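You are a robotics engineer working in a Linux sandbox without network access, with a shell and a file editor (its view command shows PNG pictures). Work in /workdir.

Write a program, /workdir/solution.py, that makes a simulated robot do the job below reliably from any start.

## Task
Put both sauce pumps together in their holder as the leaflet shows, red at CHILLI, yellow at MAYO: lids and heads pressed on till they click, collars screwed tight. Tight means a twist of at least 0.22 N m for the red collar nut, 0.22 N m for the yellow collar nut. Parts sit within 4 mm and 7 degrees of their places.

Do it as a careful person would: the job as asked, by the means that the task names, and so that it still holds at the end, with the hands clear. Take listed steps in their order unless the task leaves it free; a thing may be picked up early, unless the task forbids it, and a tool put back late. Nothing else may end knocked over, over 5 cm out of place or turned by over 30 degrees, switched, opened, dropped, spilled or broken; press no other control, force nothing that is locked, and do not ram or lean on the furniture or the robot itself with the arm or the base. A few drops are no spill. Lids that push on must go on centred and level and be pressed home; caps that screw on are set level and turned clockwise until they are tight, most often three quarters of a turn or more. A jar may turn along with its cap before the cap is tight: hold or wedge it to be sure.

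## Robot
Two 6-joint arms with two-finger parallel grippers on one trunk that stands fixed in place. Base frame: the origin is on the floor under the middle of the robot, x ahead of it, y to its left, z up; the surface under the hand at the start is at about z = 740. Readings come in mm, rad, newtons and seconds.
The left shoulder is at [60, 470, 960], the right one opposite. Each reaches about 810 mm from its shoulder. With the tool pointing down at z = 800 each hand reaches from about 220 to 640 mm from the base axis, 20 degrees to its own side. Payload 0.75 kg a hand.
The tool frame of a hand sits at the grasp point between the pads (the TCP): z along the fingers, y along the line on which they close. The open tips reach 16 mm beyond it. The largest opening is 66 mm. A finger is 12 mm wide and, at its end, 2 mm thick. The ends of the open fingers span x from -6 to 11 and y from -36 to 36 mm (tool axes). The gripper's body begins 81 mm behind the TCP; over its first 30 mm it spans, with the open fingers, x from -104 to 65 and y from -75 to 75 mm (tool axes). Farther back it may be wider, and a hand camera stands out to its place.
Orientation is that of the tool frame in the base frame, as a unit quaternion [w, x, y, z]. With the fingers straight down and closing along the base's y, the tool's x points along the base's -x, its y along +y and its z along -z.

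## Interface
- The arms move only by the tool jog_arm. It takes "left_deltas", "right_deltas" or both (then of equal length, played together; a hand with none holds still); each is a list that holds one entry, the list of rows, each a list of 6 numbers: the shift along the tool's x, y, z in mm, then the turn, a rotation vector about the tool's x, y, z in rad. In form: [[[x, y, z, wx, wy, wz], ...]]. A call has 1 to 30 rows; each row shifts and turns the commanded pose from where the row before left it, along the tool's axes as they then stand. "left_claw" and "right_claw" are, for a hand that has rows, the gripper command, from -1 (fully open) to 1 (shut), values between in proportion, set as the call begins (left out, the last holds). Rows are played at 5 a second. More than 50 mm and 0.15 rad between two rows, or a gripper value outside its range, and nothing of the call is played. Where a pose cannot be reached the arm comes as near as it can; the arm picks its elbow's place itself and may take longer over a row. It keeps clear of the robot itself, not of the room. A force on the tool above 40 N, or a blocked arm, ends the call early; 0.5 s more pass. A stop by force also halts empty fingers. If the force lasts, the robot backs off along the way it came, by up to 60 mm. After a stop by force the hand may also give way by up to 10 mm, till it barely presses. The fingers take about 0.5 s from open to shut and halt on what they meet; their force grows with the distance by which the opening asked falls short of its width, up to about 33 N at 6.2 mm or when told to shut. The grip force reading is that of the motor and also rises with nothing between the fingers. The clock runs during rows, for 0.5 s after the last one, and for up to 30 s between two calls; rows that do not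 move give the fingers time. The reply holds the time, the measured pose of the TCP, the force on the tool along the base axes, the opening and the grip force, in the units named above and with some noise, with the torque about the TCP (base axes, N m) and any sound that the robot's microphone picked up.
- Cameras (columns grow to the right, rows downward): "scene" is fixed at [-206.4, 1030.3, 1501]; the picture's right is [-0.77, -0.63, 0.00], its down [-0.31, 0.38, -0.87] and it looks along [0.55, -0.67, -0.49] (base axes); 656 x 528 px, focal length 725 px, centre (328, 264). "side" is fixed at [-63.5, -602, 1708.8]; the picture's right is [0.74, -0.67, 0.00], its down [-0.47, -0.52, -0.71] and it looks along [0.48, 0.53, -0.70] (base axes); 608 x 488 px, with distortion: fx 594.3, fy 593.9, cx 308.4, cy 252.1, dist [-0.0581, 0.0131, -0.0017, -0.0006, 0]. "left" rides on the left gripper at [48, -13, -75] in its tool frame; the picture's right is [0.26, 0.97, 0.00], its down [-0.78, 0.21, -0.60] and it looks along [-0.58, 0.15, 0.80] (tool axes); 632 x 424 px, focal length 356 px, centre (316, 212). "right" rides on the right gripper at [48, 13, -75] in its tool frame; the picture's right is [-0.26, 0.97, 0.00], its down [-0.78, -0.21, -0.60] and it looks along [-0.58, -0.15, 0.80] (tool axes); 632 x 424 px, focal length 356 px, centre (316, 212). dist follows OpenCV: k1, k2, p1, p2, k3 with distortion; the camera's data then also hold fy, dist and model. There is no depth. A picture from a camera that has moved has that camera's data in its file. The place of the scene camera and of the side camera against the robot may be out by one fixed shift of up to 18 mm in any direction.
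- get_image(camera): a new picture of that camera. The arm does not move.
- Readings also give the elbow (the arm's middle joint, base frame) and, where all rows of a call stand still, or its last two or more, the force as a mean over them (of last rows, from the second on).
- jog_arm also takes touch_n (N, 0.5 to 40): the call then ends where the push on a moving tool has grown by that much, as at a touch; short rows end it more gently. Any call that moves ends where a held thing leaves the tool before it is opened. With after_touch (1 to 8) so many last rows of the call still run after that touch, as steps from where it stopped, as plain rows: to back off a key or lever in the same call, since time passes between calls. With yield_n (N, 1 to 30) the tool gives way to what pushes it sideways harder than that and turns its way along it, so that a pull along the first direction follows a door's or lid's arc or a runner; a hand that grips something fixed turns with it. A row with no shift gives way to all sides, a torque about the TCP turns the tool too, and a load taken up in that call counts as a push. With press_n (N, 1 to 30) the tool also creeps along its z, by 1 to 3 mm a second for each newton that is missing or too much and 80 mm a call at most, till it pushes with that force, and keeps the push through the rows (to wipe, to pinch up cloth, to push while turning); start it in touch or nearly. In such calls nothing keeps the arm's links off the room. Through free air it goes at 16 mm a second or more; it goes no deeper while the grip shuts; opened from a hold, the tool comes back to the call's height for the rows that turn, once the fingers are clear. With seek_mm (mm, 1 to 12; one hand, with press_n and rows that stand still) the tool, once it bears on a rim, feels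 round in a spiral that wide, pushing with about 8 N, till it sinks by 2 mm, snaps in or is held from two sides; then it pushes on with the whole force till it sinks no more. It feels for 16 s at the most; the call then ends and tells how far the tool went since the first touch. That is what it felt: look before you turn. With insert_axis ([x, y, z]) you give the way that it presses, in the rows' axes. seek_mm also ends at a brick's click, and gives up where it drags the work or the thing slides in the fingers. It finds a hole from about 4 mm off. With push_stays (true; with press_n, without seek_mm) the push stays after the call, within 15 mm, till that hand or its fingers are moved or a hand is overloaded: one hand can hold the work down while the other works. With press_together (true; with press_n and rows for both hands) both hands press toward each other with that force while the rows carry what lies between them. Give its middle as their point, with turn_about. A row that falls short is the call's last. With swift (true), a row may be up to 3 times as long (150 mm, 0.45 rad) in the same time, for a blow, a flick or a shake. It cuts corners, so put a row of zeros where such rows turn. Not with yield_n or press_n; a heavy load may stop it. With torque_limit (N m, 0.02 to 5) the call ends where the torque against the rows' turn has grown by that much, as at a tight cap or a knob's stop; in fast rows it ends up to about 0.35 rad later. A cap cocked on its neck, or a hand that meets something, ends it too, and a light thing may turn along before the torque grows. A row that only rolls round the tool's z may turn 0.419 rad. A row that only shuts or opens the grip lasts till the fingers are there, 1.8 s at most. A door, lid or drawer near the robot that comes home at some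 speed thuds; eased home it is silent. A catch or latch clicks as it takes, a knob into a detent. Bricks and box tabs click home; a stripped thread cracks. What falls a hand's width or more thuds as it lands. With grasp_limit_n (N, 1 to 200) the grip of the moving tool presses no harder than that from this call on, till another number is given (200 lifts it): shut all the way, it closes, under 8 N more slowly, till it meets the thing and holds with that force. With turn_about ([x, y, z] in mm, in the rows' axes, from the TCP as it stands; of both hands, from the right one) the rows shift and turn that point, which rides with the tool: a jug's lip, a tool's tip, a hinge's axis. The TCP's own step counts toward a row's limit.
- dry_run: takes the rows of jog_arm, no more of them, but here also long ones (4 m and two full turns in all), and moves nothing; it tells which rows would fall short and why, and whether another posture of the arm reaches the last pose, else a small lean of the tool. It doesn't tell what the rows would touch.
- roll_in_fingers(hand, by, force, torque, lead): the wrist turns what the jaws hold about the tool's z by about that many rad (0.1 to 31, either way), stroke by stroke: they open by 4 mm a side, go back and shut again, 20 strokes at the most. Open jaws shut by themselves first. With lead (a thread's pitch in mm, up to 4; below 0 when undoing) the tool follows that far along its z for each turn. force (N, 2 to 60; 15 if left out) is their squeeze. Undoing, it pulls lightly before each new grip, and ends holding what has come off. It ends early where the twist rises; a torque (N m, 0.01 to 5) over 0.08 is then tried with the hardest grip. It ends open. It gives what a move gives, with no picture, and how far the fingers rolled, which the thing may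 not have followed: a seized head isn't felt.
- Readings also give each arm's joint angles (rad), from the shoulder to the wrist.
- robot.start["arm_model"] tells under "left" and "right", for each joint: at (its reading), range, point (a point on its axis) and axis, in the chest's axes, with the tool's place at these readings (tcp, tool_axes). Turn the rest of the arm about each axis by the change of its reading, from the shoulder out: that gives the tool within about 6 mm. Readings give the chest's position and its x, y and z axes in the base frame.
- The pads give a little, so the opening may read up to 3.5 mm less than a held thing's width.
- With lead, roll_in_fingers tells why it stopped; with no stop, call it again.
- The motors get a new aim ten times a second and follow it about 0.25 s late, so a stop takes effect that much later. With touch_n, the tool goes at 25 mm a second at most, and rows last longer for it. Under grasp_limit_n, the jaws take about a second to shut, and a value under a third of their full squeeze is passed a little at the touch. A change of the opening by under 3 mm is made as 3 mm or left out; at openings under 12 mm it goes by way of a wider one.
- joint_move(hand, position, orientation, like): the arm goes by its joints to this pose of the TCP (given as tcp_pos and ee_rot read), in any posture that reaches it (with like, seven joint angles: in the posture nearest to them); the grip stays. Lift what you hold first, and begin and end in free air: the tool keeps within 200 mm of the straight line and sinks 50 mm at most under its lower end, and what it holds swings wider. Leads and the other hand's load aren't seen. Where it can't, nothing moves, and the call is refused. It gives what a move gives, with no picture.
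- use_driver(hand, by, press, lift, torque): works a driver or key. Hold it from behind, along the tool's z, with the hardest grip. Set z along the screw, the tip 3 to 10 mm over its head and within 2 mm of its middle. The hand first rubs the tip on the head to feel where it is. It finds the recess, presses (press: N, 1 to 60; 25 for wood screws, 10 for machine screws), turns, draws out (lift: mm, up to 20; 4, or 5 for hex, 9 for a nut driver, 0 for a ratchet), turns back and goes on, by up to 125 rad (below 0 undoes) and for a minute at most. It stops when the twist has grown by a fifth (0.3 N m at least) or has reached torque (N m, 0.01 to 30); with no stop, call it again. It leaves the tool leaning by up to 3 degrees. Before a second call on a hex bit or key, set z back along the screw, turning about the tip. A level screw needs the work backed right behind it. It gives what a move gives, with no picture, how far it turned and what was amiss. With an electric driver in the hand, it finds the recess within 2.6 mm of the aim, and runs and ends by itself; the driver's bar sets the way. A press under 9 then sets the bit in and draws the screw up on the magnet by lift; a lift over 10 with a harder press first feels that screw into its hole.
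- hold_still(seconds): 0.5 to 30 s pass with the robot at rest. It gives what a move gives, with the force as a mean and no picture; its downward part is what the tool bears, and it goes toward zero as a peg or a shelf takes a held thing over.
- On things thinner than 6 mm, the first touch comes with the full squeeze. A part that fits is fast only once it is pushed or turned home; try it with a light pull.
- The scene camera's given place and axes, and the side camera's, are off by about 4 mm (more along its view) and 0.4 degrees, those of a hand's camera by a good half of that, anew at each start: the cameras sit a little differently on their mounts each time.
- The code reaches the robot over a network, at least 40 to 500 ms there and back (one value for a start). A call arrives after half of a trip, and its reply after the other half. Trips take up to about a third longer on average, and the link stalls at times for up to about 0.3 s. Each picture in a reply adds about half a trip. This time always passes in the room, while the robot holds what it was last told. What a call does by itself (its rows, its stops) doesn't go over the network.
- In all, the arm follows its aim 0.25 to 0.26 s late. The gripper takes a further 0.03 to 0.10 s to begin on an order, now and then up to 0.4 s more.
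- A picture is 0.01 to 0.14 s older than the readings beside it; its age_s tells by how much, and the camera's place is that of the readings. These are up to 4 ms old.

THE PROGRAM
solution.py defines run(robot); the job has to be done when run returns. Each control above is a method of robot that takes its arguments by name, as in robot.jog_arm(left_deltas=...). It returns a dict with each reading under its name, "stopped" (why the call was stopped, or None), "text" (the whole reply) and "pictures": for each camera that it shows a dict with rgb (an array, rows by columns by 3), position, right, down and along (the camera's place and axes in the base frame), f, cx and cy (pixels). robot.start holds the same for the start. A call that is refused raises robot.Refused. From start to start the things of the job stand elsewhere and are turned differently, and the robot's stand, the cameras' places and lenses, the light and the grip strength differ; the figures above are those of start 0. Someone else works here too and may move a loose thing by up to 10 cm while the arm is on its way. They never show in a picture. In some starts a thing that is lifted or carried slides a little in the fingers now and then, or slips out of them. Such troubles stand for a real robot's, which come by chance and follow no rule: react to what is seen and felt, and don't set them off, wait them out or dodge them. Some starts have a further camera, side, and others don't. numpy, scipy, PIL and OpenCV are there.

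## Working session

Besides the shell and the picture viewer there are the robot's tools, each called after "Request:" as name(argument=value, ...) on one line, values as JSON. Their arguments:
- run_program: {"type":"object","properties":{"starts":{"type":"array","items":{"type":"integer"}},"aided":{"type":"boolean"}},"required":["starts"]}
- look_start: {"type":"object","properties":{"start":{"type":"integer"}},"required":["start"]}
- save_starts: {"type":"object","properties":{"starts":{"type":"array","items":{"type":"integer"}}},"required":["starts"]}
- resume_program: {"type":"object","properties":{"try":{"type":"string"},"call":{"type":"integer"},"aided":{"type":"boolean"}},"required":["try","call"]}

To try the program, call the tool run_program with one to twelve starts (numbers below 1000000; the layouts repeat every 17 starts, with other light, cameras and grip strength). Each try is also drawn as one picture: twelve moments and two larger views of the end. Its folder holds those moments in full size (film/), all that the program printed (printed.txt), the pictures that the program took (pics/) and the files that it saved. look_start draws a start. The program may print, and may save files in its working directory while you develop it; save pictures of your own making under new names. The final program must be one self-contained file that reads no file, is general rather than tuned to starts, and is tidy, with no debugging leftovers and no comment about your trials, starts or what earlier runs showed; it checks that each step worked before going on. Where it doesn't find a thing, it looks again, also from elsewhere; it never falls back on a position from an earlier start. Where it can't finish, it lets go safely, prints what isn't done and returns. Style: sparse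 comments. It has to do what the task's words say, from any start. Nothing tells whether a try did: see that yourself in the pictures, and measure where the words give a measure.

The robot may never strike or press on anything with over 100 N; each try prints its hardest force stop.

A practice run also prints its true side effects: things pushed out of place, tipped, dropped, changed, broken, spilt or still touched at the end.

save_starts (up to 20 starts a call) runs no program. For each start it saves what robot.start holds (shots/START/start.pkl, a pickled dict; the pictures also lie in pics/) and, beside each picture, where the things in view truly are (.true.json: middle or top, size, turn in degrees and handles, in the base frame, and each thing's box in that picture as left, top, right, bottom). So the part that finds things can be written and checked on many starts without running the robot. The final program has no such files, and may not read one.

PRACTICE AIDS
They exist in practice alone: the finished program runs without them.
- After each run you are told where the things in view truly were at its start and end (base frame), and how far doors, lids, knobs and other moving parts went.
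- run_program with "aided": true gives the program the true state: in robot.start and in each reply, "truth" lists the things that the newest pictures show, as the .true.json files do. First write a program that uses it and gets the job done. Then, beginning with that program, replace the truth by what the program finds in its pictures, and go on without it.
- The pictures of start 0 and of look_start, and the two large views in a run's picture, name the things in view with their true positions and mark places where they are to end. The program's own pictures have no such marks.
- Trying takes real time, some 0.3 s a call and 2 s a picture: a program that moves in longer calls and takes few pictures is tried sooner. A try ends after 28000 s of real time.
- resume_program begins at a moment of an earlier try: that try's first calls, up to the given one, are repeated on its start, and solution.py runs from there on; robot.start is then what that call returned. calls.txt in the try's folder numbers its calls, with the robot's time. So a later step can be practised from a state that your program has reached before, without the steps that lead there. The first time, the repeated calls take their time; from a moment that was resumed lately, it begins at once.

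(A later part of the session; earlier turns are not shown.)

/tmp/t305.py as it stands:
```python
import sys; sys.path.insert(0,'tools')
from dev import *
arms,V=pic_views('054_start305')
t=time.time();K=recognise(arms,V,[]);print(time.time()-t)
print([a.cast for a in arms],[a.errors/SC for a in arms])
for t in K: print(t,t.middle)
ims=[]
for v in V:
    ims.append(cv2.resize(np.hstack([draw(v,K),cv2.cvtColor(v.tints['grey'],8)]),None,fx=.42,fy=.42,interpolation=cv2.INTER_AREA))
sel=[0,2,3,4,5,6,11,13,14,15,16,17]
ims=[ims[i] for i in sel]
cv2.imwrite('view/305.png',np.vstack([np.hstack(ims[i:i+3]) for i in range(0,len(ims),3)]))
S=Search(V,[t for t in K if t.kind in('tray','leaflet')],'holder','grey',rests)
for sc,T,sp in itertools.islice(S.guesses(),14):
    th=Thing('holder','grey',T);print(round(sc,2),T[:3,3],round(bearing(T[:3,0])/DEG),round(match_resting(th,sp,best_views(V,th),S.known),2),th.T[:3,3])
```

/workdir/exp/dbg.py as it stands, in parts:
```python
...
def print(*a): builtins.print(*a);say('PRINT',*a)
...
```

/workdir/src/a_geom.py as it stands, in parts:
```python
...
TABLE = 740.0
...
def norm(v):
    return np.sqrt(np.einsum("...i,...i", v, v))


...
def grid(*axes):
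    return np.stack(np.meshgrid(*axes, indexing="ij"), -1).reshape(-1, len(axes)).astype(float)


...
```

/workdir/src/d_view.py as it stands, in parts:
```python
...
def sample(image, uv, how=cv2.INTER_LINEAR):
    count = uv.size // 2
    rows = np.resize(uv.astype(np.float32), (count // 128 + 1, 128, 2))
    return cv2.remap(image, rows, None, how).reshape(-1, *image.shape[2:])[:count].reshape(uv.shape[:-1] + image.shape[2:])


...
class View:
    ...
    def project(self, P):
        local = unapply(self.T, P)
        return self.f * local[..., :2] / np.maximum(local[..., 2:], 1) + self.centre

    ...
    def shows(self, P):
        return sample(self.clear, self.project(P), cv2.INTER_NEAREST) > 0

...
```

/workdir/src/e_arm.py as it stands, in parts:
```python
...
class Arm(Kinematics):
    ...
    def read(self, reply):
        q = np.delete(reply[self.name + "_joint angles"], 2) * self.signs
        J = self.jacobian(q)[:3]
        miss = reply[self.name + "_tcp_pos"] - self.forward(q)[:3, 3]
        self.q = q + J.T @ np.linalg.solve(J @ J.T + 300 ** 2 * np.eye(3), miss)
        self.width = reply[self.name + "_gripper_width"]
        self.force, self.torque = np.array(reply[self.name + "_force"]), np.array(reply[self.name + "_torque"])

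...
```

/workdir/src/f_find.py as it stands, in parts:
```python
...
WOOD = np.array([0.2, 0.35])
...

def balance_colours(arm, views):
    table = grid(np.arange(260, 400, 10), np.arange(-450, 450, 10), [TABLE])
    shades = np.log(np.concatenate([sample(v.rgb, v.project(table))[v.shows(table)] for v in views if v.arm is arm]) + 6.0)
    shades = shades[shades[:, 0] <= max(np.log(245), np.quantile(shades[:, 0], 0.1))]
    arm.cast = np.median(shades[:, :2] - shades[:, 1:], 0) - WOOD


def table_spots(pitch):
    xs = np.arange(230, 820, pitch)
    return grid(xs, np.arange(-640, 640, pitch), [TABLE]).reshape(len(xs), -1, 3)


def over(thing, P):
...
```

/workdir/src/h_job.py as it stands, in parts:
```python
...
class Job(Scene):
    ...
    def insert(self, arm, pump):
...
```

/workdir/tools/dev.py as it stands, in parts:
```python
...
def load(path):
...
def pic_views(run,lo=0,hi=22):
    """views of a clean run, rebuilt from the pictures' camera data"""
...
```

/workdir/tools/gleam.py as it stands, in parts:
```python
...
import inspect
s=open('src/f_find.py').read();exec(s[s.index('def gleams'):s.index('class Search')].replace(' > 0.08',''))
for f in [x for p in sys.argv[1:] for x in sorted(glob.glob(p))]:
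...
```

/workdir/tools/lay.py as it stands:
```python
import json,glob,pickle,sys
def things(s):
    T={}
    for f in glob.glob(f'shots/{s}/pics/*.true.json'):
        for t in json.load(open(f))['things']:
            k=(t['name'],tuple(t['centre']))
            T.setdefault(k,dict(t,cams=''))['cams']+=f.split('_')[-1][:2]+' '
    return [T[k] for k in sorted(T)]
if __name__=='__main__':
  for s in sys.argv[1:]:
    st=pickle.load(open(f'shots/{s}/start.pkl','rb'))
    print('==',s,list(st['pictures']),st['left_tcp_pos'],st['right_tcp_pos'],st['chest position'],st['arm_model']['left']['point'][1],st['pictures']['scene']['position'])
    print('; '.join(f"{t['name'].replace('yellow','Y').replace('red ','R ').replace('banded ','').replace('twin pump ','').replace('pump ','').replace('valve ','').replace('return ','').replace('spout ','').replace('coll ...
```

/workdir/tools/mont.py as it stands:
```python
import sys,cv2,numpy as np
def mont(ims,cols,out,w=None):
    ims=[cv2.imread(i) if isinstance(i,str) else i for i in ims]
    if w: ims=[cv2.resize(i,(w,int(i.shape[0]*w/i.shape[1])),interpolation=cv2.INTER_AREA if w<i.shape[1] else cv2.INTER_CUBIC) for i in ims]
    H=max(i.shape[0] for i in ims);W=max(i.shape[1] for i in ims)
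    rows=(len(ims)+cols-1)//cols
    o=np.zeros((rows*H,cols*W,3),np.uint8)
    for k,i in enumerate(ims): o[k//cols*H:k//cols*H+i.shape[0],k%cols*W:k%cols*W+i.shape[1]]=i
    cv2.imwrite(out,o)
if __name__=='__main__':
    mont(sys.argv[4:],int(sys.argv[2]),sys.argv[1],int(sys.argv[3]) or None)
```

View /workdir/view/305.png

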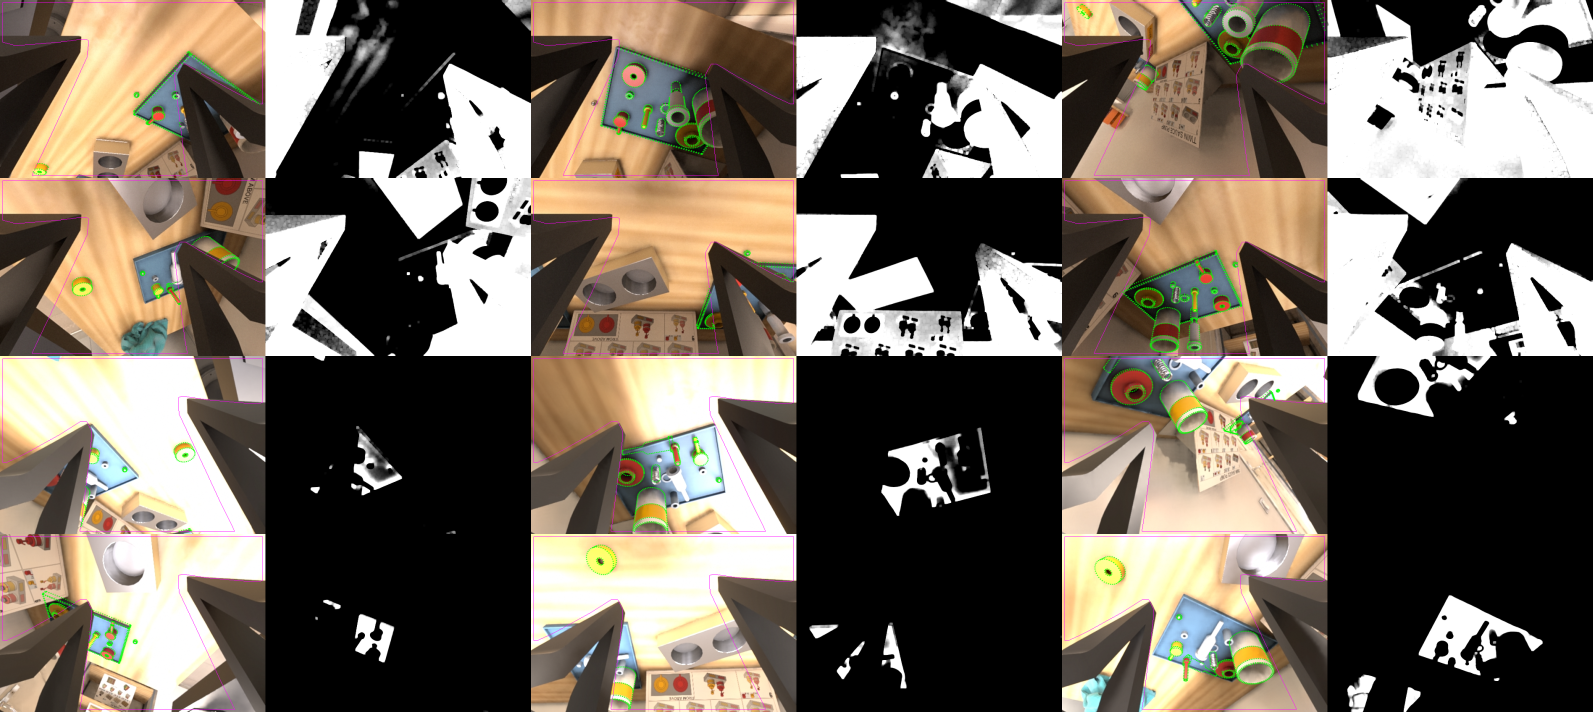

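```bash
cd /workdir; cat > /tmp/wb.py <<'E'
import sys; sys.path.insert(0,'tools')
from dev import *
import os
seen={}
for d in sorted(glob.glob('runs/0[3-5]*_start*')):
    s=int(d.split('start')[-1].split('_')[0])
    if s>=200 and len(glob.glob(d+'/pics/*.png'))>60 and s not in seen and os.path.exists(d+'/pics/000_left.png'): seen[s]=d[5:]
print(len(seen))
out={}
for s,r in seen.items():
    try: arms,V=pic_views(r)
    except Exception as e: print(s,e);continue
    for a in arms:
        W=[v for v in V if v.arm is a]
        if len(W)<8: continue
        balance_colours(a,V)
        near=grid(np.arange(260,400,10),np.arange(-450,450,10),[TABLE])
        px=np.concatenate([sample(v.rgb,v.project(near))[v.shows(near)] for v in W])
        wide=grid(np.arange(260,780,10),np.arange(-600,600,10),[TABLE])
        pw=np.concatenate([sample(v.rgb,v.project(wide))[v.shows(wide)] for v in W])
        out[s,a.name]=(a.cast,px,pw,np.array([v.rgb[::8,::8] for v in W]))
pickle.dump((seen,out),open('/tmp/wb.pkl','wb'))
E
time python3 /tmp/wb.py; cat > /tmp/wb2.py <<'E'
import pickle,numpy as np
np.set_printoptions(suppress=True,precision=2)
seen,out=pickle.load(open('/tmp/wb.pkl','rb'));WOOD=np.array([.2,.35])
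rows=[]
for k,(c,px,pw,im) in out.items():
    sh=np.log(pw[(pw.max(1)<245)]+6.);ch=sh[:,:2]-sh[:,1:]-WOOD
    m=np.zeros(2)
    for r in(.3,.2,.15,.15): m=np.median(ch[np.linalg.norm(ch-m,axis=1)<r],0)
    f=np.log(np.concatenate([im[:,13:16,2:12].reshape(-1,3),im[:,24:27,62:70].reshape(-1,3)])+6.);f=np.median(f[:,:2]-f[:,1:],0)
    rows.append(((px[:,0]<240).mean(),k,c,m,f,np.median(px,0),(pw.max(1)<245).mean()))
rows.sort(key=lambda r:r[0])
for r in rows[:24]+rows[24::8]: print(f'{r[0]:.2f} {r[6]:.2f}',*r[1:6])
C=np.array([r[2] for r in rows if r[0]>.3]);M=np.array([r[3] for r in rows if r[0]>.3]);F=np.array([r[4] for r in rows if r[0]>.3])
print(len(rows),C.mean(0),C.std(0),(M-C).mean(0),(M-C).std(0),(F-C).mean(0),(F-C).std(0),C.min(0),C.max(0))
E
python3 /tmp/wb2.py
```

```text
62
0.01 0.40 (305, 'right') [-0.2  -0.35] [0.05 0.  ] [0.1  0.13] [255. 255. 254.]
0.10 0.74 (239, 'left') [ 0.01 -0.01] [0.02 0.04] [0.15 0.17] [253. 223. 161.]
0.18 0.79 (239, 'right') [-0.02 -0.02] [0.01 0.04] [0.14 0.21] [254. 237. 179.]
0.20 0.79 (250, 'left') [0.02 0.02] [0.02 0.01] [0.12 0.11] [253. 209. 147.]
0.23 0.81 (225, 'right') [ 0.03 -0.  ] [0.05 0.03] [0.16 0.15] [253. 211. 154.]
0.27 0.80 (305, 'left') [ 0.05 -0.02] [ 0.05 -0.  ] [0.21 0.21] [253. 205. 142.]
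0.29 0.83 (260, 'left') [-0.03 -0.06] [-0.03 -0.06] [0.11 0.18] [248. 213. 160.]
0.30 0.84 (237, 'right') [ 0.01 -0.05] [ 0.01 -0.03] [0.17 0.16] [248. 214. 161.]
0.31 0.77 (306, 'right') [-0.03 -0.07] [-0.01 -0.04] [0.11 0.09] [254. 227. 181.]
0.31 0.81 (312, 'right') [ 0.01 -0.01] [-0.01 -0.04] [0.18 0.28] [254. 216. 151.]
0.32 0.80 (309, 'right') [-0.03 -0.05] [-0.01 -0.01] [0.14 0.21] [248. 221. 165.]
0.33 0.82 (260, 'right') [-0.01 -0.07] [-0.04 -0.14] [0.15 0.15] [250. 217. 166.]
0.33 0.82 (207, 'right') [-0.04 -0.05] [-0.03 -0.03] [0.09 0.11] [252. 216. 166.]
0.37 0.87 (209, 'right') [-0.02 -0.09] [-0.05 -0.17] [0.15 0.18] [246. 214. 164.]
0.40 0.85 (210, 'left') [ 0.   -0.06] [ 0.01 -0.05] [0.12 0.09] [245. 201. 150.]
0.42 0.79 (309, 'left') [-0.   -0.03] [0.01 0.  ] [0.15 0.15] [246. 202. 142.]
0.45 0.86 (307, 'left') [0.01 0.02] [0.01 0.03] [0.11 0.18] [241. 195. 136.]
0.47 0.87 (223, 'right') [ 0.01 -0.01] [0.01 0.02] [0.16 0.25] [242. 200. 144.]
0.48 0.91 (208, 'right') [-0.04 -0.09] [-0.03 -0.07] [0.11 0.08] [240. 208. 163.]
0.49 0.82 (220, 'left') [-0.05 -0.04] [-0.05 -0.04] [0.07 0.13] [240. 210. 153.]
0.53 0.88 (263, 'right') [ 0.02 -0.02] [0.03 0.01] [0.13 0.14] [237. 190. 139.]
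0.53 0.91 (254, 'right') [-0.02 -0.07] [ 0.01 -0.02] [0.15 0.15] [239. 204. 154.]
0.53 0.82 (264, 'right') [-0.07 -0.08] [-0.06 -0.06] [0.08 0.15] [236. 206. 154.]
0.54 0.79 (241, 'left') [-0.03  0.03] [-0.02  0.04] [0.08 0.17] [237. 199. 134.]
0.58 0.92 (223, 'left') [-0.01 -0.04] [-0.01 -0.04] [0.16 0.27] [235. 197. 144.]
0.63 0.93 (244, 'left') [ 0.01 -0.  ] [0.02 0.02] [0.16 0.15] [230. 184. 127.]
0.71 0.93 (209, 'left') [-0.04 -0.04] [-0.03 -0.04] [0.13 0.21] [233. 201. 146.]
0.80 0.96 (222, 'right') [-0.03 -0.06] [-0.01 -0.03] [0.14 0.16] [218. 182. 137.]
0.84 0.97 (311, 'right') [-0.01 -0.06] [-0.   -0.05] [0.17 0.17] [210. 173. 129.]
0.86 0.98 (230, 'right') [ 0.   -0.05] [ 0.01 -0.02] [0.18 0.21] [216. 176. 127.]
0.90 0.99 (218, 'right') [-0.06 -0.08] [-0.05 -0.03] [0.12 0.19] [217. 189. 142.]
0.92 0.99 (261, 'left') [ 0.02 -0.01] [0.02 0.  ] [0.13 0.13] [218. 172. 120.]
0.96 0.99 (302, 'right') [-0.03 -0.06] [ 0.   -0.01] [0.16 0.2 ] [204. 170. 125.]
0.98 1.00 (230, 'left') [-0.02 -0.02] [-0.02 -0.01] [0.13 0.19] [201. 167. 118.]
0.99 1.00 (221, 'left') [-0.02 -0.02] [-0.02 -0.02] [0.09 0.11] [188. 157. 111.]
1.00 1.00 (306, 'left') [-0.01 -0.06] [ 0.   -0.04] [0.15 0.14] [201. 163. 119.]
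1.00 1.00 (221, 'right') [-0.04 -0.08] [-0.02 -0.01] [0.08 0.12] [185. 156. 116.]
124 [-0.02 -0.04] [0.03 0.04] [0.01 0.02] [0.01 0.02] [0.14 0.19] [0.03 0.05] [-0.21 -0.14] [0.05 0.05]
real	0m32.932s
user	0m30.166s
sys	0m1.303s
```

```bash
cd /workdir; cat > /tmp/wb3.py <<'E'
import pickle,numpy as np
np.set_printoptions(suppress=True,precision=3)
seen,out=pickle.load(open('/tmp/wb.pkl','rb'));WOOD=np.array([.2,.35])
D=[]
for k,(c,px,pw,im) in out.items():
    m=None
    for i,p in enumerate((px,pw)):
        sh=np.log(p+6.);ch=sh[:,:2]-sh[:,1:]-WOOD
        ok=(sh[:,0]<np.log(245))&(np.linalg.norm(ch,axis=1)<.25)
        if ok.mean()>.08: m=np.median(ch[ok],0);break
    D.append(m-c)
    if i or np.abs(m-c).max()>.012: print(k,seen[k[0]],i,round(ok.mean(),2),c,m)
print(np.median(np.abs(D),0))
E
python3 /tmp/wb3.py
python3 - <<'E'
import sys; sys.path.insert(0,'tools'); from sub import sub
sub('src/f_find.py','''    table = grid(np.arange(260, 400, 10), np.arange(-450, 450, 10), [TABLE])
    shades = np.log(np.concatenate([sample(v.rgb, v.project(table))[v.shows(table)] for v in views if v.arm is arm]) + 6.0)
    shades = shades[shades[:, 0] <= max(np.log(245), np.quantile(shades[:, 0], 0.1))]
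    arm.cast = np.median(shades[:, :2] - shades[:, 1:], 0) - WOOD
''','''    """Takes a camera's colour cast from the bare front of the table or, where that is overexposed, from all its wood."""
    for far in (400, 780):
        table = grid(np.arange(260, far, 10), np.arange(-450, 450, 10), [TABLE])
        shades = np.log(np.concatenate([sample(v.rgb, v.project(table))[v.shows(table)] for v in views if v.arm is arm]) + 6.0)
        casts = shades[:, :2] - shades[:, 1:] - WOOD
        wood = (shades[:, 0] < np.log(245)) & (norm(casts) < 0.25)
        if wood.mean() > 0.05:
            arm.cast = np.median(casts[wood], 0)
            return
''')
E
python3 /tmp/t305.py
```

```text
(210, 'right') 044_start210 0 0.72 [-0.106 -0.126] [-0.089 -0.107]
(209, 'right') 045_start209 0 0.25 [-0.023 -0.093] [-0.006 -0.058]
(220, 'right') 048_start220 0 0.69 [-0.083 -0.103] [-0.066 -0.081]
(221, 'right') 050_start221 0 0.81 [-0.04  -0.077] [-0.036 -0.065]
(239, 'right') 052_start239 0 0.13 [-0.016 -0.016] [-0.014 -0.003]
(243, 'left') 052_start243 0 0.44 [-0.207 -0.145] [-0.194 -0.119]
(244, 'right') 052_start244 0 0.44 [-0.023 -0.015] [-0.017 -0.002]
(305, 'right') 054_start305 1 0.16 [-0.2   -0.346] [ 0.02  -0.048]
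(312, 'right') 054_start312 0 0.26 [ 0.008 -0.006] [0.012 0.012]
[0.001 0.001]
65.25431084632874
[array([ 0.05, -0.02]), array([-0.02, -0.15])] [array([-0.28,  0.3 , -0.57,  0.78,  0.68, -3.28, -0.05,  0.18, -3.74,  1.85,  2.26,  0.05,  0.1 , -0.03]), array([-0.49, -0.07,  0.15,  0.91, -0.14,  2.03, -0.14, -0.02,  1.19, -4.14, -2.6 , -0.1 , -0.03,  0.08])]
tray [614.3  380.11 762.9 ]
tray [ 616.66 -326.54  763.44]
holder [517.53  -0.29 766.6 ]
red jar [710.   435.14 803.42]
yellow jar [ 685.07 -264.71  803.85]
red lid [ 709.99 -383.01  762.42]
yellow lid [708.11 322.64 762.59]
red nut [514.25 449.4  759.6 ]
yellow nut [ 299.04 -232.42  751.76]
red head [510.18 295.68 761.41]
yellow head [ 515.54 -390.41  762.29]
red plunger [ 569.53 -414.73  786.54]
yellow plunger [568.73 364.31 785.87]
barrel [614.47 450.53 812.11]
barrel [ 585.6  -292.76  764.07]
spring [614.67 333.96 771.91]
spring [ 635.57 -357.71  771.96]
ball [425.79 328.57 746.97]
ball [ 477.38 -269.73  755.04]
0.7 [515.19   4.03 740.  ] 114 0.74 [517.81  -0.45 739.8 ]
0.64 [505.91  -4.45 740.  ] 108 0.74 [517.83  -0.46 739.8 ]
0.6 [507.19  20.03 740.  ] 114 0.38 [510.39  16.57 739.76]
0.58 [528.59   3.21 740.  ] 102 0.74 [517.61  -0.3  739.75]
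0.58 [523.19 -19.97 740.  ] 114 0.39 [524.34 -15.48 739.82]
0.54 [520.59  19.21 740.  ] 102 0.48 [519.98   0.69 739.91]
0.53 [497.91  11.55 740.  ] 108 0.38 [510.36  16.49 739.77]
0.5 [499.19  36.03 740.  ] 114 0.31 [502.8   33.42 739.78]
0.49 [496.59 -12.79 740.  ] 102 0.66 [516.79  -0.89 739.83]
0.49 [487.24  -4.99 740.  ] 96 0.17 [483.66 -14.09 740.  ]
0.47 [505.91 -20.45 740.  ] 108 0.36 [522.52 -15.26 739.97]
0.46 [512.59  35.21 740.  ] 102 0.15 [513.57  32.3  740.02]
0.46 [484.51  11.04 740.  ] 84 0.16 [484.72  11.26 739.98]
0.45 [497.91  51.55 740.  ] 108 0.3 [494.77  51.25 739.78]
```

View /workdir/view/305.png

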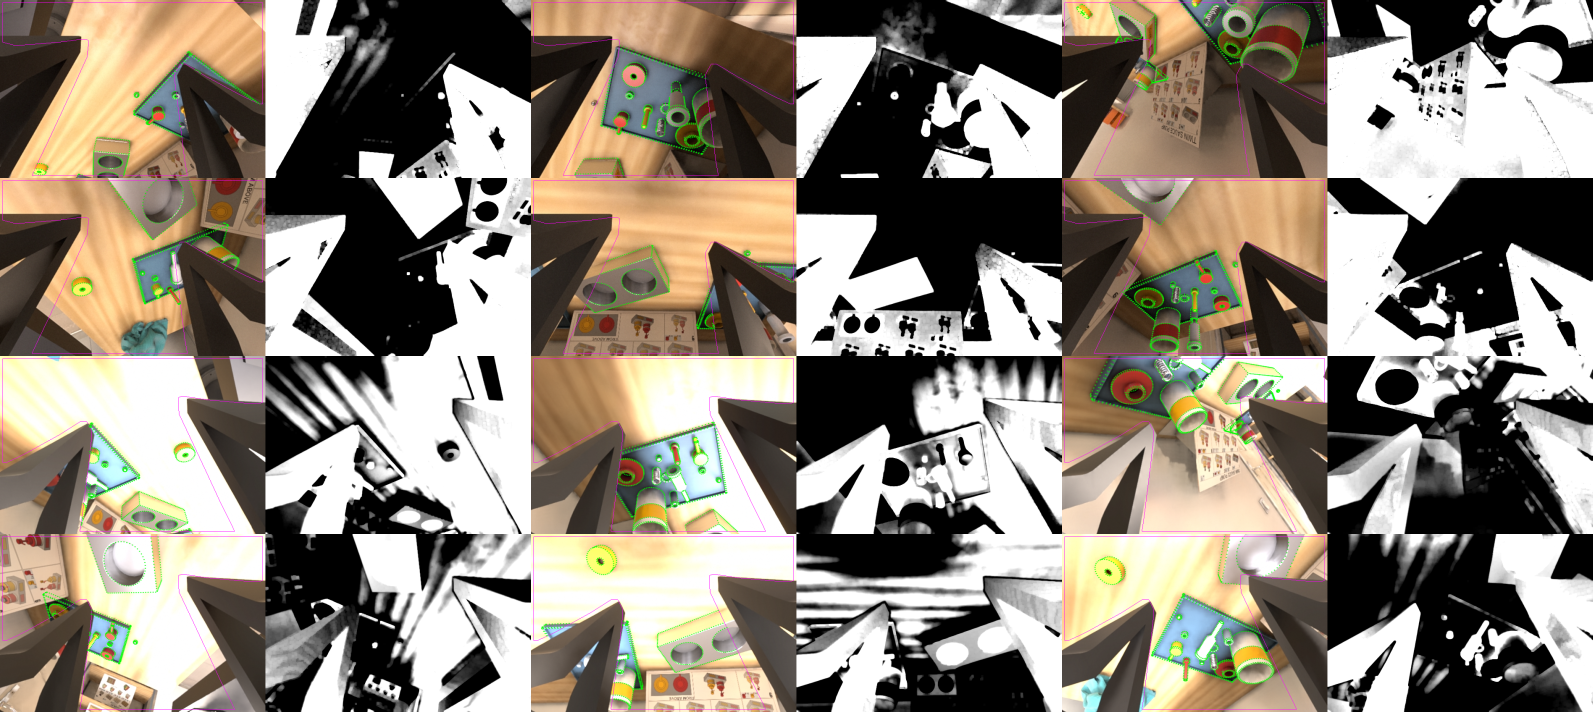

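```bash
cd /workdir; cat > /tmp/wb4.py <<'E'
import pickle,numpy as np
np.set_printoptions(suppress=True,precision=3)
seen,out=pickle.load(open('/tmp/wb.pkl','rb'));WOOD=np.array([.2,.35])
for q in (.5,.6,.7,.75,.8,.85):
    D=[]
    for k,(c,px,pw,im) in out.items():
        if k[0]==243: continue
        lim=np.quantile(px[:,0],.02) if k!=(305,'right') else 245
        sh=np.log(pw+6.);ch=sh[:,:2]-sh[:,1:]-WOOD
        ok=(pw[:,0]<min(lim,239))&(np.linalg.norm(ch,axis=1)<.25)
        m=np.quantile(ch[ok],q,0)
        if k==(305,'right'): s=m
        else: D.append(m-c)
    print(q,np.mean(D,0),np.std(D,0),np.abs(D).max(0),s)
E
python3 /tmp/wb4.py; python3 - <<'E'
import glob,cv2,numpy as np
fs=sorted([f for f in glob.glob('runs/052_start243/pics/*.png') if '/000_' not in f], key=lambda f:int(f.split('/')[-1].split('_')[0]))[:22]
ims=[cv2.resize(cv2.imread(f),(316,212)) for f in fs[0:10:2]+fs[11:21:2]]
cv2.imwrite('view/243.png',np.vstack([np.hstack(ims[i:i+5]) for i in range(0,len(ims),5)]))
E
```

```text
0.5 [ 0.015 -0.   ] [0.034 0.068] [0.095 0.182] [ 0.02  -0.048]
0.6 [0.03  0.026] [0.03 0.06] [0.103 0.167] [ 0.041 -0.017]
0.7 [0.045 0.052] [0.028 0.052] [0.113 0.172] [0.058 0.029]
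0.75 [0.052 0.065] [0.027 0.049] [0.118 0.174] [0.063 0.041]
0.8 [0.06  0.078] [0.026 0.045] [0.122 0.184] [0.067 0.048]
0.85 [0.068 0.091] [0.026 0.043] [0.13  0.194] [0.075 0.055]
```

View /workdir/view/243.png

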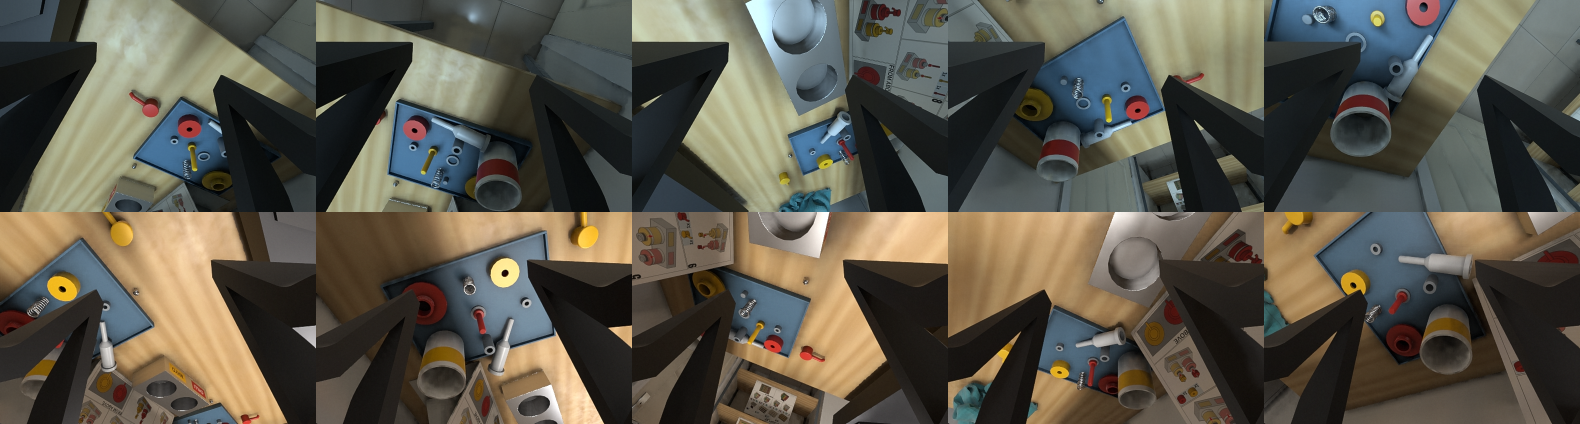

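```bash
cd /workdir; ls runs/054_start302/film; python3 - <<'E'
import cv2,glob
for f in sorted(glob.glob('runs/054_start302/film/*.png'))[-4:]+['runs/054_start302/film.png']: print(f,cv2.imread(f).shape)
E
for s in $(seq 301 312); do echo "== $s $(tail -1 runs/054_start$s/calls.txt | cut -c1-30)"; grep -v "nowhere" runs/054_start$s/printed.txt | cut -c1-110; done
```

```text
00_0s.png
01_49s.png
02_100s.png
03_223s.png
04_350s.png
05_544s.png
06_789s.png
07_973s.png
08_1206s.png
09_1572s.png
10_1939s.png
11_2321s.png
runs/054_start302/film/08_1206s.png (400, 640, 3)
runs/054_start302/film/09_1572s.png (400, 640, 3)
runs/054_start302/film/10_1939s.png (400, 640, 3)
runs/054_start302/film/11_2321s.png (400, 640, 3)
runs/054_start302/film.png (1000, 1280, 3)
== 301 1674 3124.8 s joint_move
The red pump is assembled.
The yellow pump is assembled.
== 302 1550 2320.5 s joint_move
the red nut is no longer where it was; trying again
The red pump is assembled.
The yellow pump is assembled.
== 303 1712 2691.6 s joint_move
The red pump is assembled.
The yellow pump is assembled.
== 304 1439 2264.4 s joint_move
The red pump is assembled.
The yellow pump is assembled.
== 305 2069 3542.8 s joint_move
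Giving up: the jar of the red pump could not be fitted.
Not done on the red pump: jar, lid, barrel, ball, spring, plunger, nut, head.
Not done on the yellow pump: jar, lid, barrel, ball, spring, plunger, nut, head.
== 306 1961 3234.3 s joint_move
the barrel is no longer where it was; trying again
the left arm does not get to its goal; trying again
The red pump is assembled.
The yellow pump is assembled.
== 307 1681 2412.3 s joint_move
the left arm fell short; trying again
the red head is no longer where it was; trying again
The red pump is assembled.
The yellow pump is assembled.
== 308 1891 2894.7 s joint_move
the yellow head has been moved; trying again
the right arm does not get to its goal; trying again
The red pump is assembled.
The yellow pump is assembled.
== 309 1973 3792.0 s joint_move
The red pump is assembled.
The yellow pump is assembled.
== 310 2132 3204.8 s joint_move
the barrel slipped out of the fingers; trying again
the red plunger slipped out of the fingers; trying again
the red plunger slipped out of the fingers; trying again
the left hand has no room there; trying again
the left hand has no room there; trying again
The red pump is assembled.
The yellow pump is assembled.
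== 311 2272 3435.9 s joint_move
the barrel is no longer where it was; trying again
the red nut is no longer where it was; trying again
The red pump is assembled.
The yellow pump is assembled.
== 312 1838 3082.5 s joint_move
the right hand missed its grip; trying again
the red nut is no longer where it was; trying again
The red pump is assembled.
The yellow pump is assembled.
```

```bash
cd /workdir; cat > /tmp/wb4.py <<'E'
import pickle,numpy as np
np.set_printoptions(suppress=True,precision=3)
seen,out=pickle.load(open('/tmp/wb.pkl','rb'));WOOD=np.array([.2,.35])
for q in (.65,.7,.75,.8,.85):
    D=[]
    for k,(c,px,pw,im) in out.items():
        lim=np.quantile(px[:,0],.04) if k!=(305,'right') else 245
        sh=np.log(pw+6.);ch=sh[:,:2]-sh[:,1:]-WOOD
        ok=(pw.max(1)<min(lim,239))
        m=np.quantile(ch[ok],q,0)
        if k==(305,'right'): s=m
        else: D.append(m-c)
    print(q,np.mean(D,0),np.std(D,0),np.abs(D).max(0),s)
print(sorted(((px.max(1)<239).sum(),len(px)) for c,px,pw,im in out.values())[:5])
E
python3 /tmp/wb4.py; ls shots | wc -l; df -h /workdir | tail -1
```

```text
0.65 [-0.035 -0.152] [0.055 0.081] [0.173 0.309] [ 0.001 -0.168]
0.7 [-0.002 -0.097] [0.048 0.092] [0.159 0.29 ] [ 0.031 -0.133]
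0.75 [ 0.023 -0.034] [0.041 0.085] [0.144 0.274] [ 0.056 -0.056]
0.8 [0.043 0.015] [0.036 0.071] [0.116 0.25 ] [ 0.067 -0.015]
0.85 [0.067 0.048] [0.035 0.058] [0.166 0.156] [0.086 0.036]
[(np.int64(38), 3841), (np.int64(330), 3788), (np.int64(678), 3866), (np.int64(697), 3771), (np.int64(849), 3860)]
37
/dev/vda        252G  9.8G   72G  13% /
```

Request:
save_starts(starts=[400,401,402,403,404,405,406,407,408,409,410,411,412,413,414,415,416,417,418,419])

```text
shots/400: start.pkl, pics/000_scene.true.json, pics/000_right.true.json, pics/000_left.true.json, pics/000_side.true.json
shots/401: start.pkl, pics/000_scene.true.json, pics/000_right.true.json, pics/000_left.true.json, pics/000_side.true.json
shots/402: start.pkl, pics/000_scene.true.json, pics/000_right.true.json, pics/000_left.true.json, pics/000_side.true.json
shots/403: start.pkl, pics/000_scene.true.json, pics/000_right.true.json, pics/000_left.true.json, pics/000_side.true.json
shots/404: start.pkl, pics/000_scene.true.json, pics/000_right.true.json, pics/000_left.true.json, pics/000_side.true.json
shots/405: start.pkl, pics/000_scene.true.json, pics/000_right.true.json, pics/000_left.true.json, pics/000_side.true.json
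shots/406: start.pkl, pics/000_scene.true.json, pics/000_right.true.json, pics/000_left.true.json, pics/000_side.true.json
shots/407: start.pkl, pics/000_scene.true.json, pics/000_right.true.json, pics/000_left.true.json, pics/000_side.true.json
shots/408: start.pkl, pics/000_scene.true.json, pics/000_right.true.json, pics/000_left.true.json, pics/000_side.true.json
shots/409: start.pkl, pics/000_scene.true.json, pics/000_right.true.json, pics/000_left.true.json, pics/000_side.true.json
shots/410: start.pkl, pics/000_scene.true.json, pics/000_right.true.json, pics/000_left.true.json, pics/000_side.true.json
shots/411: start.pkl, pics/000_scene.true.json, pics/000_right.true.json, pics/000_left.true.json, pics/000_side.true.json
shots/412: start.pkl, pics/000_scene.true.json, pics/000_right.true.json, pics/000_left.true.json, pics/000_side.true.json
shots/413: start.pkl, pics/000_scene.true.json, pics/000_right.true.json, pics/000_left.true.json, pics/000_side.true.json
shots/414: start.pkl, pics/000_scene.true.json, pics/000_right.true.json, pics/000_left.true.json, pics/000_side.true.json
shots/415: start.pkl, pics/000_scene.true.json, pics/000_right.true.json, pics/000_left.true.json, pics/000_side.true.json
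shots/416: start.pkl, pics/000_scene.true.json, pics/000_right.true.json, pics/000_left.true.json, pics/000_side.true.json
shots/417: start.pkl, pics/000_scene.true.json, pics/000_right.true.json, pics/000_left.true.json, pics/000_side.true.json
shots/418: start.pkl, pics/000_scene.true.json, pics/000_right.true.json, pics/000_left.true.json, pics/000_side.true.json
shots/419: start.pkl, pics/000_scene.true.json, pics/000_right.true.json, pics/000_left.true.json, pics/000_side.true.json
```

```bash
cd /workdir; python3 - <<'E'
import re
s=open('src/f_find.py').read()
a=s.index('def balance_colours');b=s.index('def table_spots')
s=s[:a]+'''def balance_colours(arm, views):
    """Takes a camera's colour cast from the bare front of the table or, if that is overexposed, from the warmest of the rest."""
    for far, wide, rank in ((400, 450, 0.5), (780, 600, 0.82)):
        table = grid(np.arange(260, far, 10), np.arange(-wide, wide, 10), [TABLE])
        shades = np.log(np.concatenate([sample(v.rgb, v.project(table))[v.shows(table)] for v in views if v.arm is arm]) + 6.0)
        shades = shades[shades.max(1) < np.log(245)]
        if len(shades) > 200:
            arm.cast = np.quantile(shades[:, :2] - shades[:, 1:], rank, 0) - WOOD
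            return


'''+s[b:]
open('src/f_find.py','w').write(s)
E
python3 /tmp/t305.py | head -24
```

```text
56.162519216537476
[array([ 0.05, -0.02]), array([0.08, 0.02])] [array([-0.29,  0.29, -0.57,  0.78,  0.71, -3.29, -0.  ,  0.2 , -3.69,  1.86,  2.29,  0.07,  0.11, -0.03]), array([-0.47, -0.05,  0.13,  0.94, -0.09,  2.04, -0.13, -0.01,  1.65, -3.58, -2.24, -0.01, -0.09,  0.07])]
tray [ 616.38 -326.17  763.44]
tray [614.05 380.04 762.91]
leaflet [786.6   27.07 870.48]
holder [517.46  -0.53 766.88]
red jar [709.75 435.11 803.42]
yellow jar [ 684.71 -264.29  803.72]
red lid [ 709.67 -382.53  762.49]
yellow lid [707.86 322.53 762.59]
red nut [513.99 449.3  759.61]
yellow nut [ 298.69 -232.27  751.74]
red head [509.95 295.55 761.31]
yellow head [ 515.31 -389.92  762.37]
red plunger [ 569.32 -414.42  786.34]
yellow plunger [568.5  364.22 785.87]
barrel [614.23 450.51 812.07]
spring [614.4  333.88 771.9 ]
spring [ 635.24 -357.24  771.97]
ball [ 476.85 -269.55  755.03]
ball [425.53 328.43 746.96]
0.65 [523.19  -3.97 740.  ] 114 0.72 [517.83  -0.4  739.83]
0.57 [513.91  11.55 740.  ] 108 0.71 [517.86  -0.23 739.81]
0.56 [507.19  -3.97 740.  ] 114 0.72 [517.93  -0.35 739.83]
```

Request:
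save_starts(starts=[420,421,422,423,424,425,426,427,428,429,430,431,432,433,434,435,436,437,438,439])

```text
shots/420: start.pkl, pics/000_scene.true.json, pics/000_right.true.json, pics/000_left.true.json, pics/000_side.true.json
shots/421: start.pkl, pics/000_scene.true.json, pics/000_right.true.json, pics/000_left.true.json, pics/000_side.true.json
shots/422: start.pkl, pics/000_scene.true.json, pics/000_right.true.json, pics/000_left.true.json, pics/000_side.true.json
shots/423: start.pkl, pics/000_scene.true.json, pics/000_right.true.json, pics/000_left.true.json, pics/000_side.true.json
shots/424: start.pkl, pics/000_scene.true.json, pics/000_right.true.json, pics/000_left.true.json, pics/000_side.true.json
shots/425: start.pkl, pics/000_scene.true.json, pics/000_right.true.json, pics/000_left.true.json, pics/000_side.true.json
shots/426: start.pkl, pics/000_scene.true.json, pics/000_right.true.json, pics/000_left.true.json, pics/000_side.true.json
shots/427: start.pkl, pics/000_scene.true.json, pics/000_right.true.json, pics/000_left.true.json, pics/000_side.true.json
shots/428: start.pkl, pics/000_scene.true.json, pics/000_right.true.json, pics/000_left.true.json, pics/000_side.true.json
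shots/429: start.pkl, pics/000_scene.true.json, pics/000_right.true.json, pics/000_left.true.json, pics/000_side.true.json
shots/430: start.pkl, pics/000_scene.true.json, pics/000_right.true.json, pics/000_left.true.json, pics/000_side.true.json
shots/431: start.pkl, pics/000_scene.true.json, pics/000_right.true.json, pics/000_left.true.json, pics/000_side.true.json
shots/432: start.pkl, pics/000_scene.true.json, pics/000_right.true.json, pics/000_left.true.json, pics/000_side.true.json
shots/433: start.pkl, pics/000_scene.true.json, pics/000_right.true.json, pics/000_left.true.json, pics/000_side.true.json
shots/434: start.pkl, pics/000_scene.true.json, pics/000_right.true.json, pics/000_left.true.json, pics/000_side.true.json
shots/435: start.pkl, pics/000_scene.true.json, pics/000_right.true.json, pics/000_left.true.json, pics/000_side.true.json
shots/436: start.pkl, pics/000_scene.true.json, pics/000_right.true.json, pics/000_left.true.json, pics/000_side.true.json
shots/437: start.pkl, pics/000_scene.true.json, pics/000_right.true.json, pics/000_left.true.json, pics/000_side.true.json
shots/438: start.pkl, pics/000_scene.true.json, pics/000_right.true.json, pics/000_left.true.json, pics/000_side.true.json
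shots/439: start.pkl, pics/000_scene.true.json, pics/000_right.true.json, pics/000_left.true.json, pics/000_side.true.json
```

Request:
save_starts(starts=[440,441,442,443,444,445,446,447,448,449,450,451,452,453,454,455,456,457,458,459])

```text
shots/440: start.pkl, pics/000_scene.true.json, pics/000_right.true.json, pics/000_left.true.json, pics/000_side.true.json
shots/441: start.pkl, pics/000_scene.true.json, pics/000_right.true.json, pics/000_left.true.json, pics/000_side.true.json
shots/442: start.pkl, pics/000_scene.true.json, pics/000_right.true.json, pics/000_left.true.json, pics/000_side.true.json
shots/443: start.pkl, pics/000_scene.true.json, pics/000_right.true.json, pics/000_left.true.json, pics/000_side.true.json
shots/444: start.pkl, pics/000_scene.true.json, pics/000_right.true.json, pics/000_left.true.json, pics/000_side.true.json
shots/445: start.pkl, pics/000_scene.true.json, pics/000_right.true.json, pics/000_left.true.json, pics/000_side.true.json
shots/446: start.pkl, pics/000_scene.true.json, pics/000_right.true.json, pics/000_left.true.json, pics/000_side.true.json
shots/447: start.pkl, pics/000_scene.true.json, pics/000_right.true.json, pics/000_left.true.json, pics/000_side.true.json
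shots/448: start.pkl, pics/000_scene.true.json, pics/000_right.true.json, pics/000_left.true.json, pics/000_side.true.json
shots/449: start.pkl, pics/000_scene.true.json, pics/000_right.true.json, pics/000_left.true.json, pics/000_side.true.json
shots/450: start.pkl, pics/000_scene.true.json, pics/000_right.true.json, pics/000_left.true.json, pics/000_side.true.json
shots/451: start.pkl, pics/000_scene.true.json, pics/000_right.true.json, pics/000_left.true.json, pics/000_side.true.json
shots/452: start.pkl, pics/000_scene.true.json, pics/000_right.true.json, pics/000_left.true.json, pics/000_side.true.json
shots/453: start.pkl, pics/000_scene.true.json, pics/000_right.true.json, pics/000_left.true.json, pics/000_side.true.json
shots/454: start.pkl, pics/000_scene.true.json, pics/000_right.true.json, pics/000_left.true.json, pics/000_side.true.json
shots/455: start.pkl, pics/000_scene.true.json, pics/000_right.true.json, pics/000_left.true.json, pics/000_side.true.json
shots/456: start.pkl, pics/000_scene.true.json, pics/000_right.true.json, pics/000_left.true.json, pics/000_side.true.json
shots/457: start.pkl, pics/000_scene.true.json, pics/000_right.true.json, pics/000_left.true.json, pics/000_side.true.json
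shots/458: start.pkl, pics/000_scene.true.json, pics/000_right.true.json, pics/000_left.true.json, pics/000_side.true.json
shots/459: start.pkl, pics/000_scene.true.json, pics/000_right.true.json, pics/000_left.true.json, pics/000_side.true.json
```

Request:
save_starts(starts=[460,461,462,463,464,465,466,467,468,469,470,471,472,473,474,475,476,477,478,479])

```text
shots/460: start.pkl, pics/000_scene.true.json, pics/000_right.true.json, pics/000_left.true.json, pics/000_side.true.json
shots/461: start.pkl, pics/000_scene.true.json, pics/000_right.true.json, pics/000_left.true.json, pics/000_side.true.json
shots/462: start.pkl, pics/000_scene.true.json, pics/000_right.true.json, pics/000_left.true.json, pics/000_side.true.json
shots/463: start.pkl, pics/000_scene.true.json, pics/000_right.true.json, pics/000_left.true.json, pics/000_side.true.json
shots/464: start.pkl, pics/000_scene.true.json, pics/000_right.true.json, pics/000_left.true.json, pics/000_side.true.json
shots/465: start.pkl, pics/000_scene.true.json, pics/000_right.true.json, pics/000_left.true.json, pics/000_side.true.json
shots/466: start.pkl, pics/000_scene.true.json, pics/000_right.true.json, pics/000_left.true.json, pics/000_side.true.json
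shots/467: start.pkl, pics/000_scene.true.json, pics/000_right.true.json, pics/000_left.true.json, pics/000_side.true.json
shots/468: start.pkl, pics/000_scene.true.json, pics/000_right.true.json, pics/000_left.true.json, pics/000_side.true.json
shots/469: start.pkl, pics/000_scene.true.json, pics/000_right.true.json, pics/000_left.true.json, pics/000_side.true.json
shots/470: start.pkl, pics/000_scene.true.json, pics/000_right.true.json, pics/000_left.true.json, pics/000_side.true.json
shots/471: start.pkl, pics/000_scene.true.json, pics/000_right.true.json, pics/000_left.true.json, pics/000_side.true.json
shots/472: start.pkl, pics/000_scene.true.json, pics/000_right.true.json, pics/000_left.true.json, pics/000_side.true.json
shots/473: start.pkl, pics/000_scene.true.json, pics/000_right.true.json, pics/000_left.true.json, pics/000_side.true.json
shots/474: start.pkl, pics/000_scene.true.json, pics/000_right.true.json, pics/000_left.true.json, pics/000_side.true.json
shots/475: start.pkl, pics/000_scene.true.json, pics/000_right.true.json, pics/000_left.true.json, pics/000_side.true.json
shots/476: start.pkl, pics/000_scene.true.json, pics/000_right.true.json, pics/000_left.true.json, pics/000_side.true.json
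shots/477: start.pkl, pics/000_scene.true.json, pics/000_right.true.json, pics/000_left.true.json, pics/000_side.true.json
shots/478: start.pkl, pics/000_scene.true.json, pics/000_right.true.json, pics/000_left.true.json, pics/000_side.true.json
shots/479: start.pkl, pics/000_scene.true.json, pics/000_right.true.json, pics/000_left.true.json, pics/000_side.true.json
```

```bash
cd /workdir; cat > /tmp/ext.py <<'E'
import cv2,numpy as np,glob
np.set_printoptions(suppress=True,precision=2)
R={}
for h in('left','right'):
    F={s:f'shots/{s}/pics/000_{h}.png' for s in range(400,480)}
    for d in glob.glob('runs/05[1-4]_start*'): F[int(d.split('start')[-1].split('_')[0])]=f'{d}/pics/000_{h}.png'
    rows={}
    for s,f in F.items():
        im=cv2.imread(f)
        if im is None: continue
        g=im.mean(2).astype(np.float32);L=np.log(im.reshape(-1,3)+6.)
        hp=g-cv2.GaussianBlur(g,(0,0),1.2);noise=np.median(np.abs(hp))/np.median(g)*100
        gr=lambda x:np.quantile(np.hypot(*np.gradient(x)),.997)
        sharp=gr(cv2.GaussianBlur(g,(0,0),.5))/gr(cv2.GaussianBlur(g,(0,0),3))
        rows[s]=[np.log(np.quantile(g,.6)),np.median(L[:,2]-L[:,1]),np.median(L[:,1]-L[:,0]),np.log(noise),sharp,np.log(np.quantile(g,.1)+3)-np.log(np.quantile(g,.6))]
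    A=np.array(list(rows.values()));m=np.median(A,0);sd=1.48*np.median(np.abs(A-m),0)
    for s,r in rows.items(): R[s,h]=((np.array(r)-m)/sd,F[s])
top=sorted(R,key=lambda k:-np.abs(R[k][0]).max())[:25]
ims=[]
for k in top:
    print(k,R[k][0]);i=cv2.resize(cv2.imread(R[k][1]),(316,212),interpolation=cv2.INTER_NEAREST);cv2.putText(i,f'{k[0]} {k[1]}',(5,18),0,.6,(0,0,255),2);ims.append(i)
cv2.imwrite('view/ext.png',np.vstack([np.hstack(ims[i:i+5]) for i in range(0,25,5)]))
E
python3 /tmp/ext.py
```

```text
(243, 'left') [-1.51 -5.1  -2.51 -0.48  0.86  1.79]
(305, 'right') [ 4.14 -0.99 -0.19 -3.16 -0.66  1.54]
(418, 'left') [-0.52  0.09 -0.33  0.04 -0.2   3.6 ]
(311, 'left') [-3.53  0.82  0.61  0.44 -1.08 -0.76]
(437, 'left') [-0.38 -1.69 -1.94 -0.51 -1.17  3.24]
(470, 'left') [-0.4  -0.07 -0.44  0.93  0.1   3.15]
(444, 'left') [ 0.41 -1.22 -0.4  -0.67  0.31  3.11]
(433, 'left') [ 0.19 -2.37 -0.91  0.18  0.47  3.11]
(435, 'left') [ 2.96 -1.49 -1.23  0.06 -1.04  0.41]
(430, 'left') [ 2.95 -1.24 -0.5  -0.1   0.46 -0.21]
(308, 'right') [-1.17  0.31  0.67 -0.78 -0.14 -2.93]
(449, 'right') [-2.87 -1.35 -0.87  1.27  0.16  2.29]
(461, 'right') [ 1.73  2.64  2.79 -0.52  1.34 -1.89]
(452, 'right') [ 2.79 -1.47 -0.67 -1.84  0.76  0.31]
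(442, 'right') [ 2.71 -2.12 -1.31 -1.4   0.69 -0.37]
(464, 'right') [-2.63 -0.04  0.07  1.97 -0.12  2.67]
(226, 'right') [-1.93 -1.01 -1.24 -0.05 -0.23  2.63]
(409, 'left') [ 2.55 -0.62 -0.15 -0.77 -0.66 -0.9 ]
(450, 'right') [-0.31  0.7   1.48 -0.33  2.54 -1.04]
(310, 'left') [-2.07 -2.39 -2.51  0.77 -0.68  1.32]
(464, 'left') [-1.9   2.47  0.91  1.85  1.61  0.38]
(424, 'left') [-0.02 -1.48 -0.82 -1.02 -0.49  2.47]
(479, 'left') [ 2.44 -0.39 -0.76 -0.14  0.64 -0.43]
(439, 'right') [-2.43 -0.76 -0.28  1.84  1.42  0.31]
(249, 'left') [-1.33  0.87  1.    0.68  2.42 -0.19]
```

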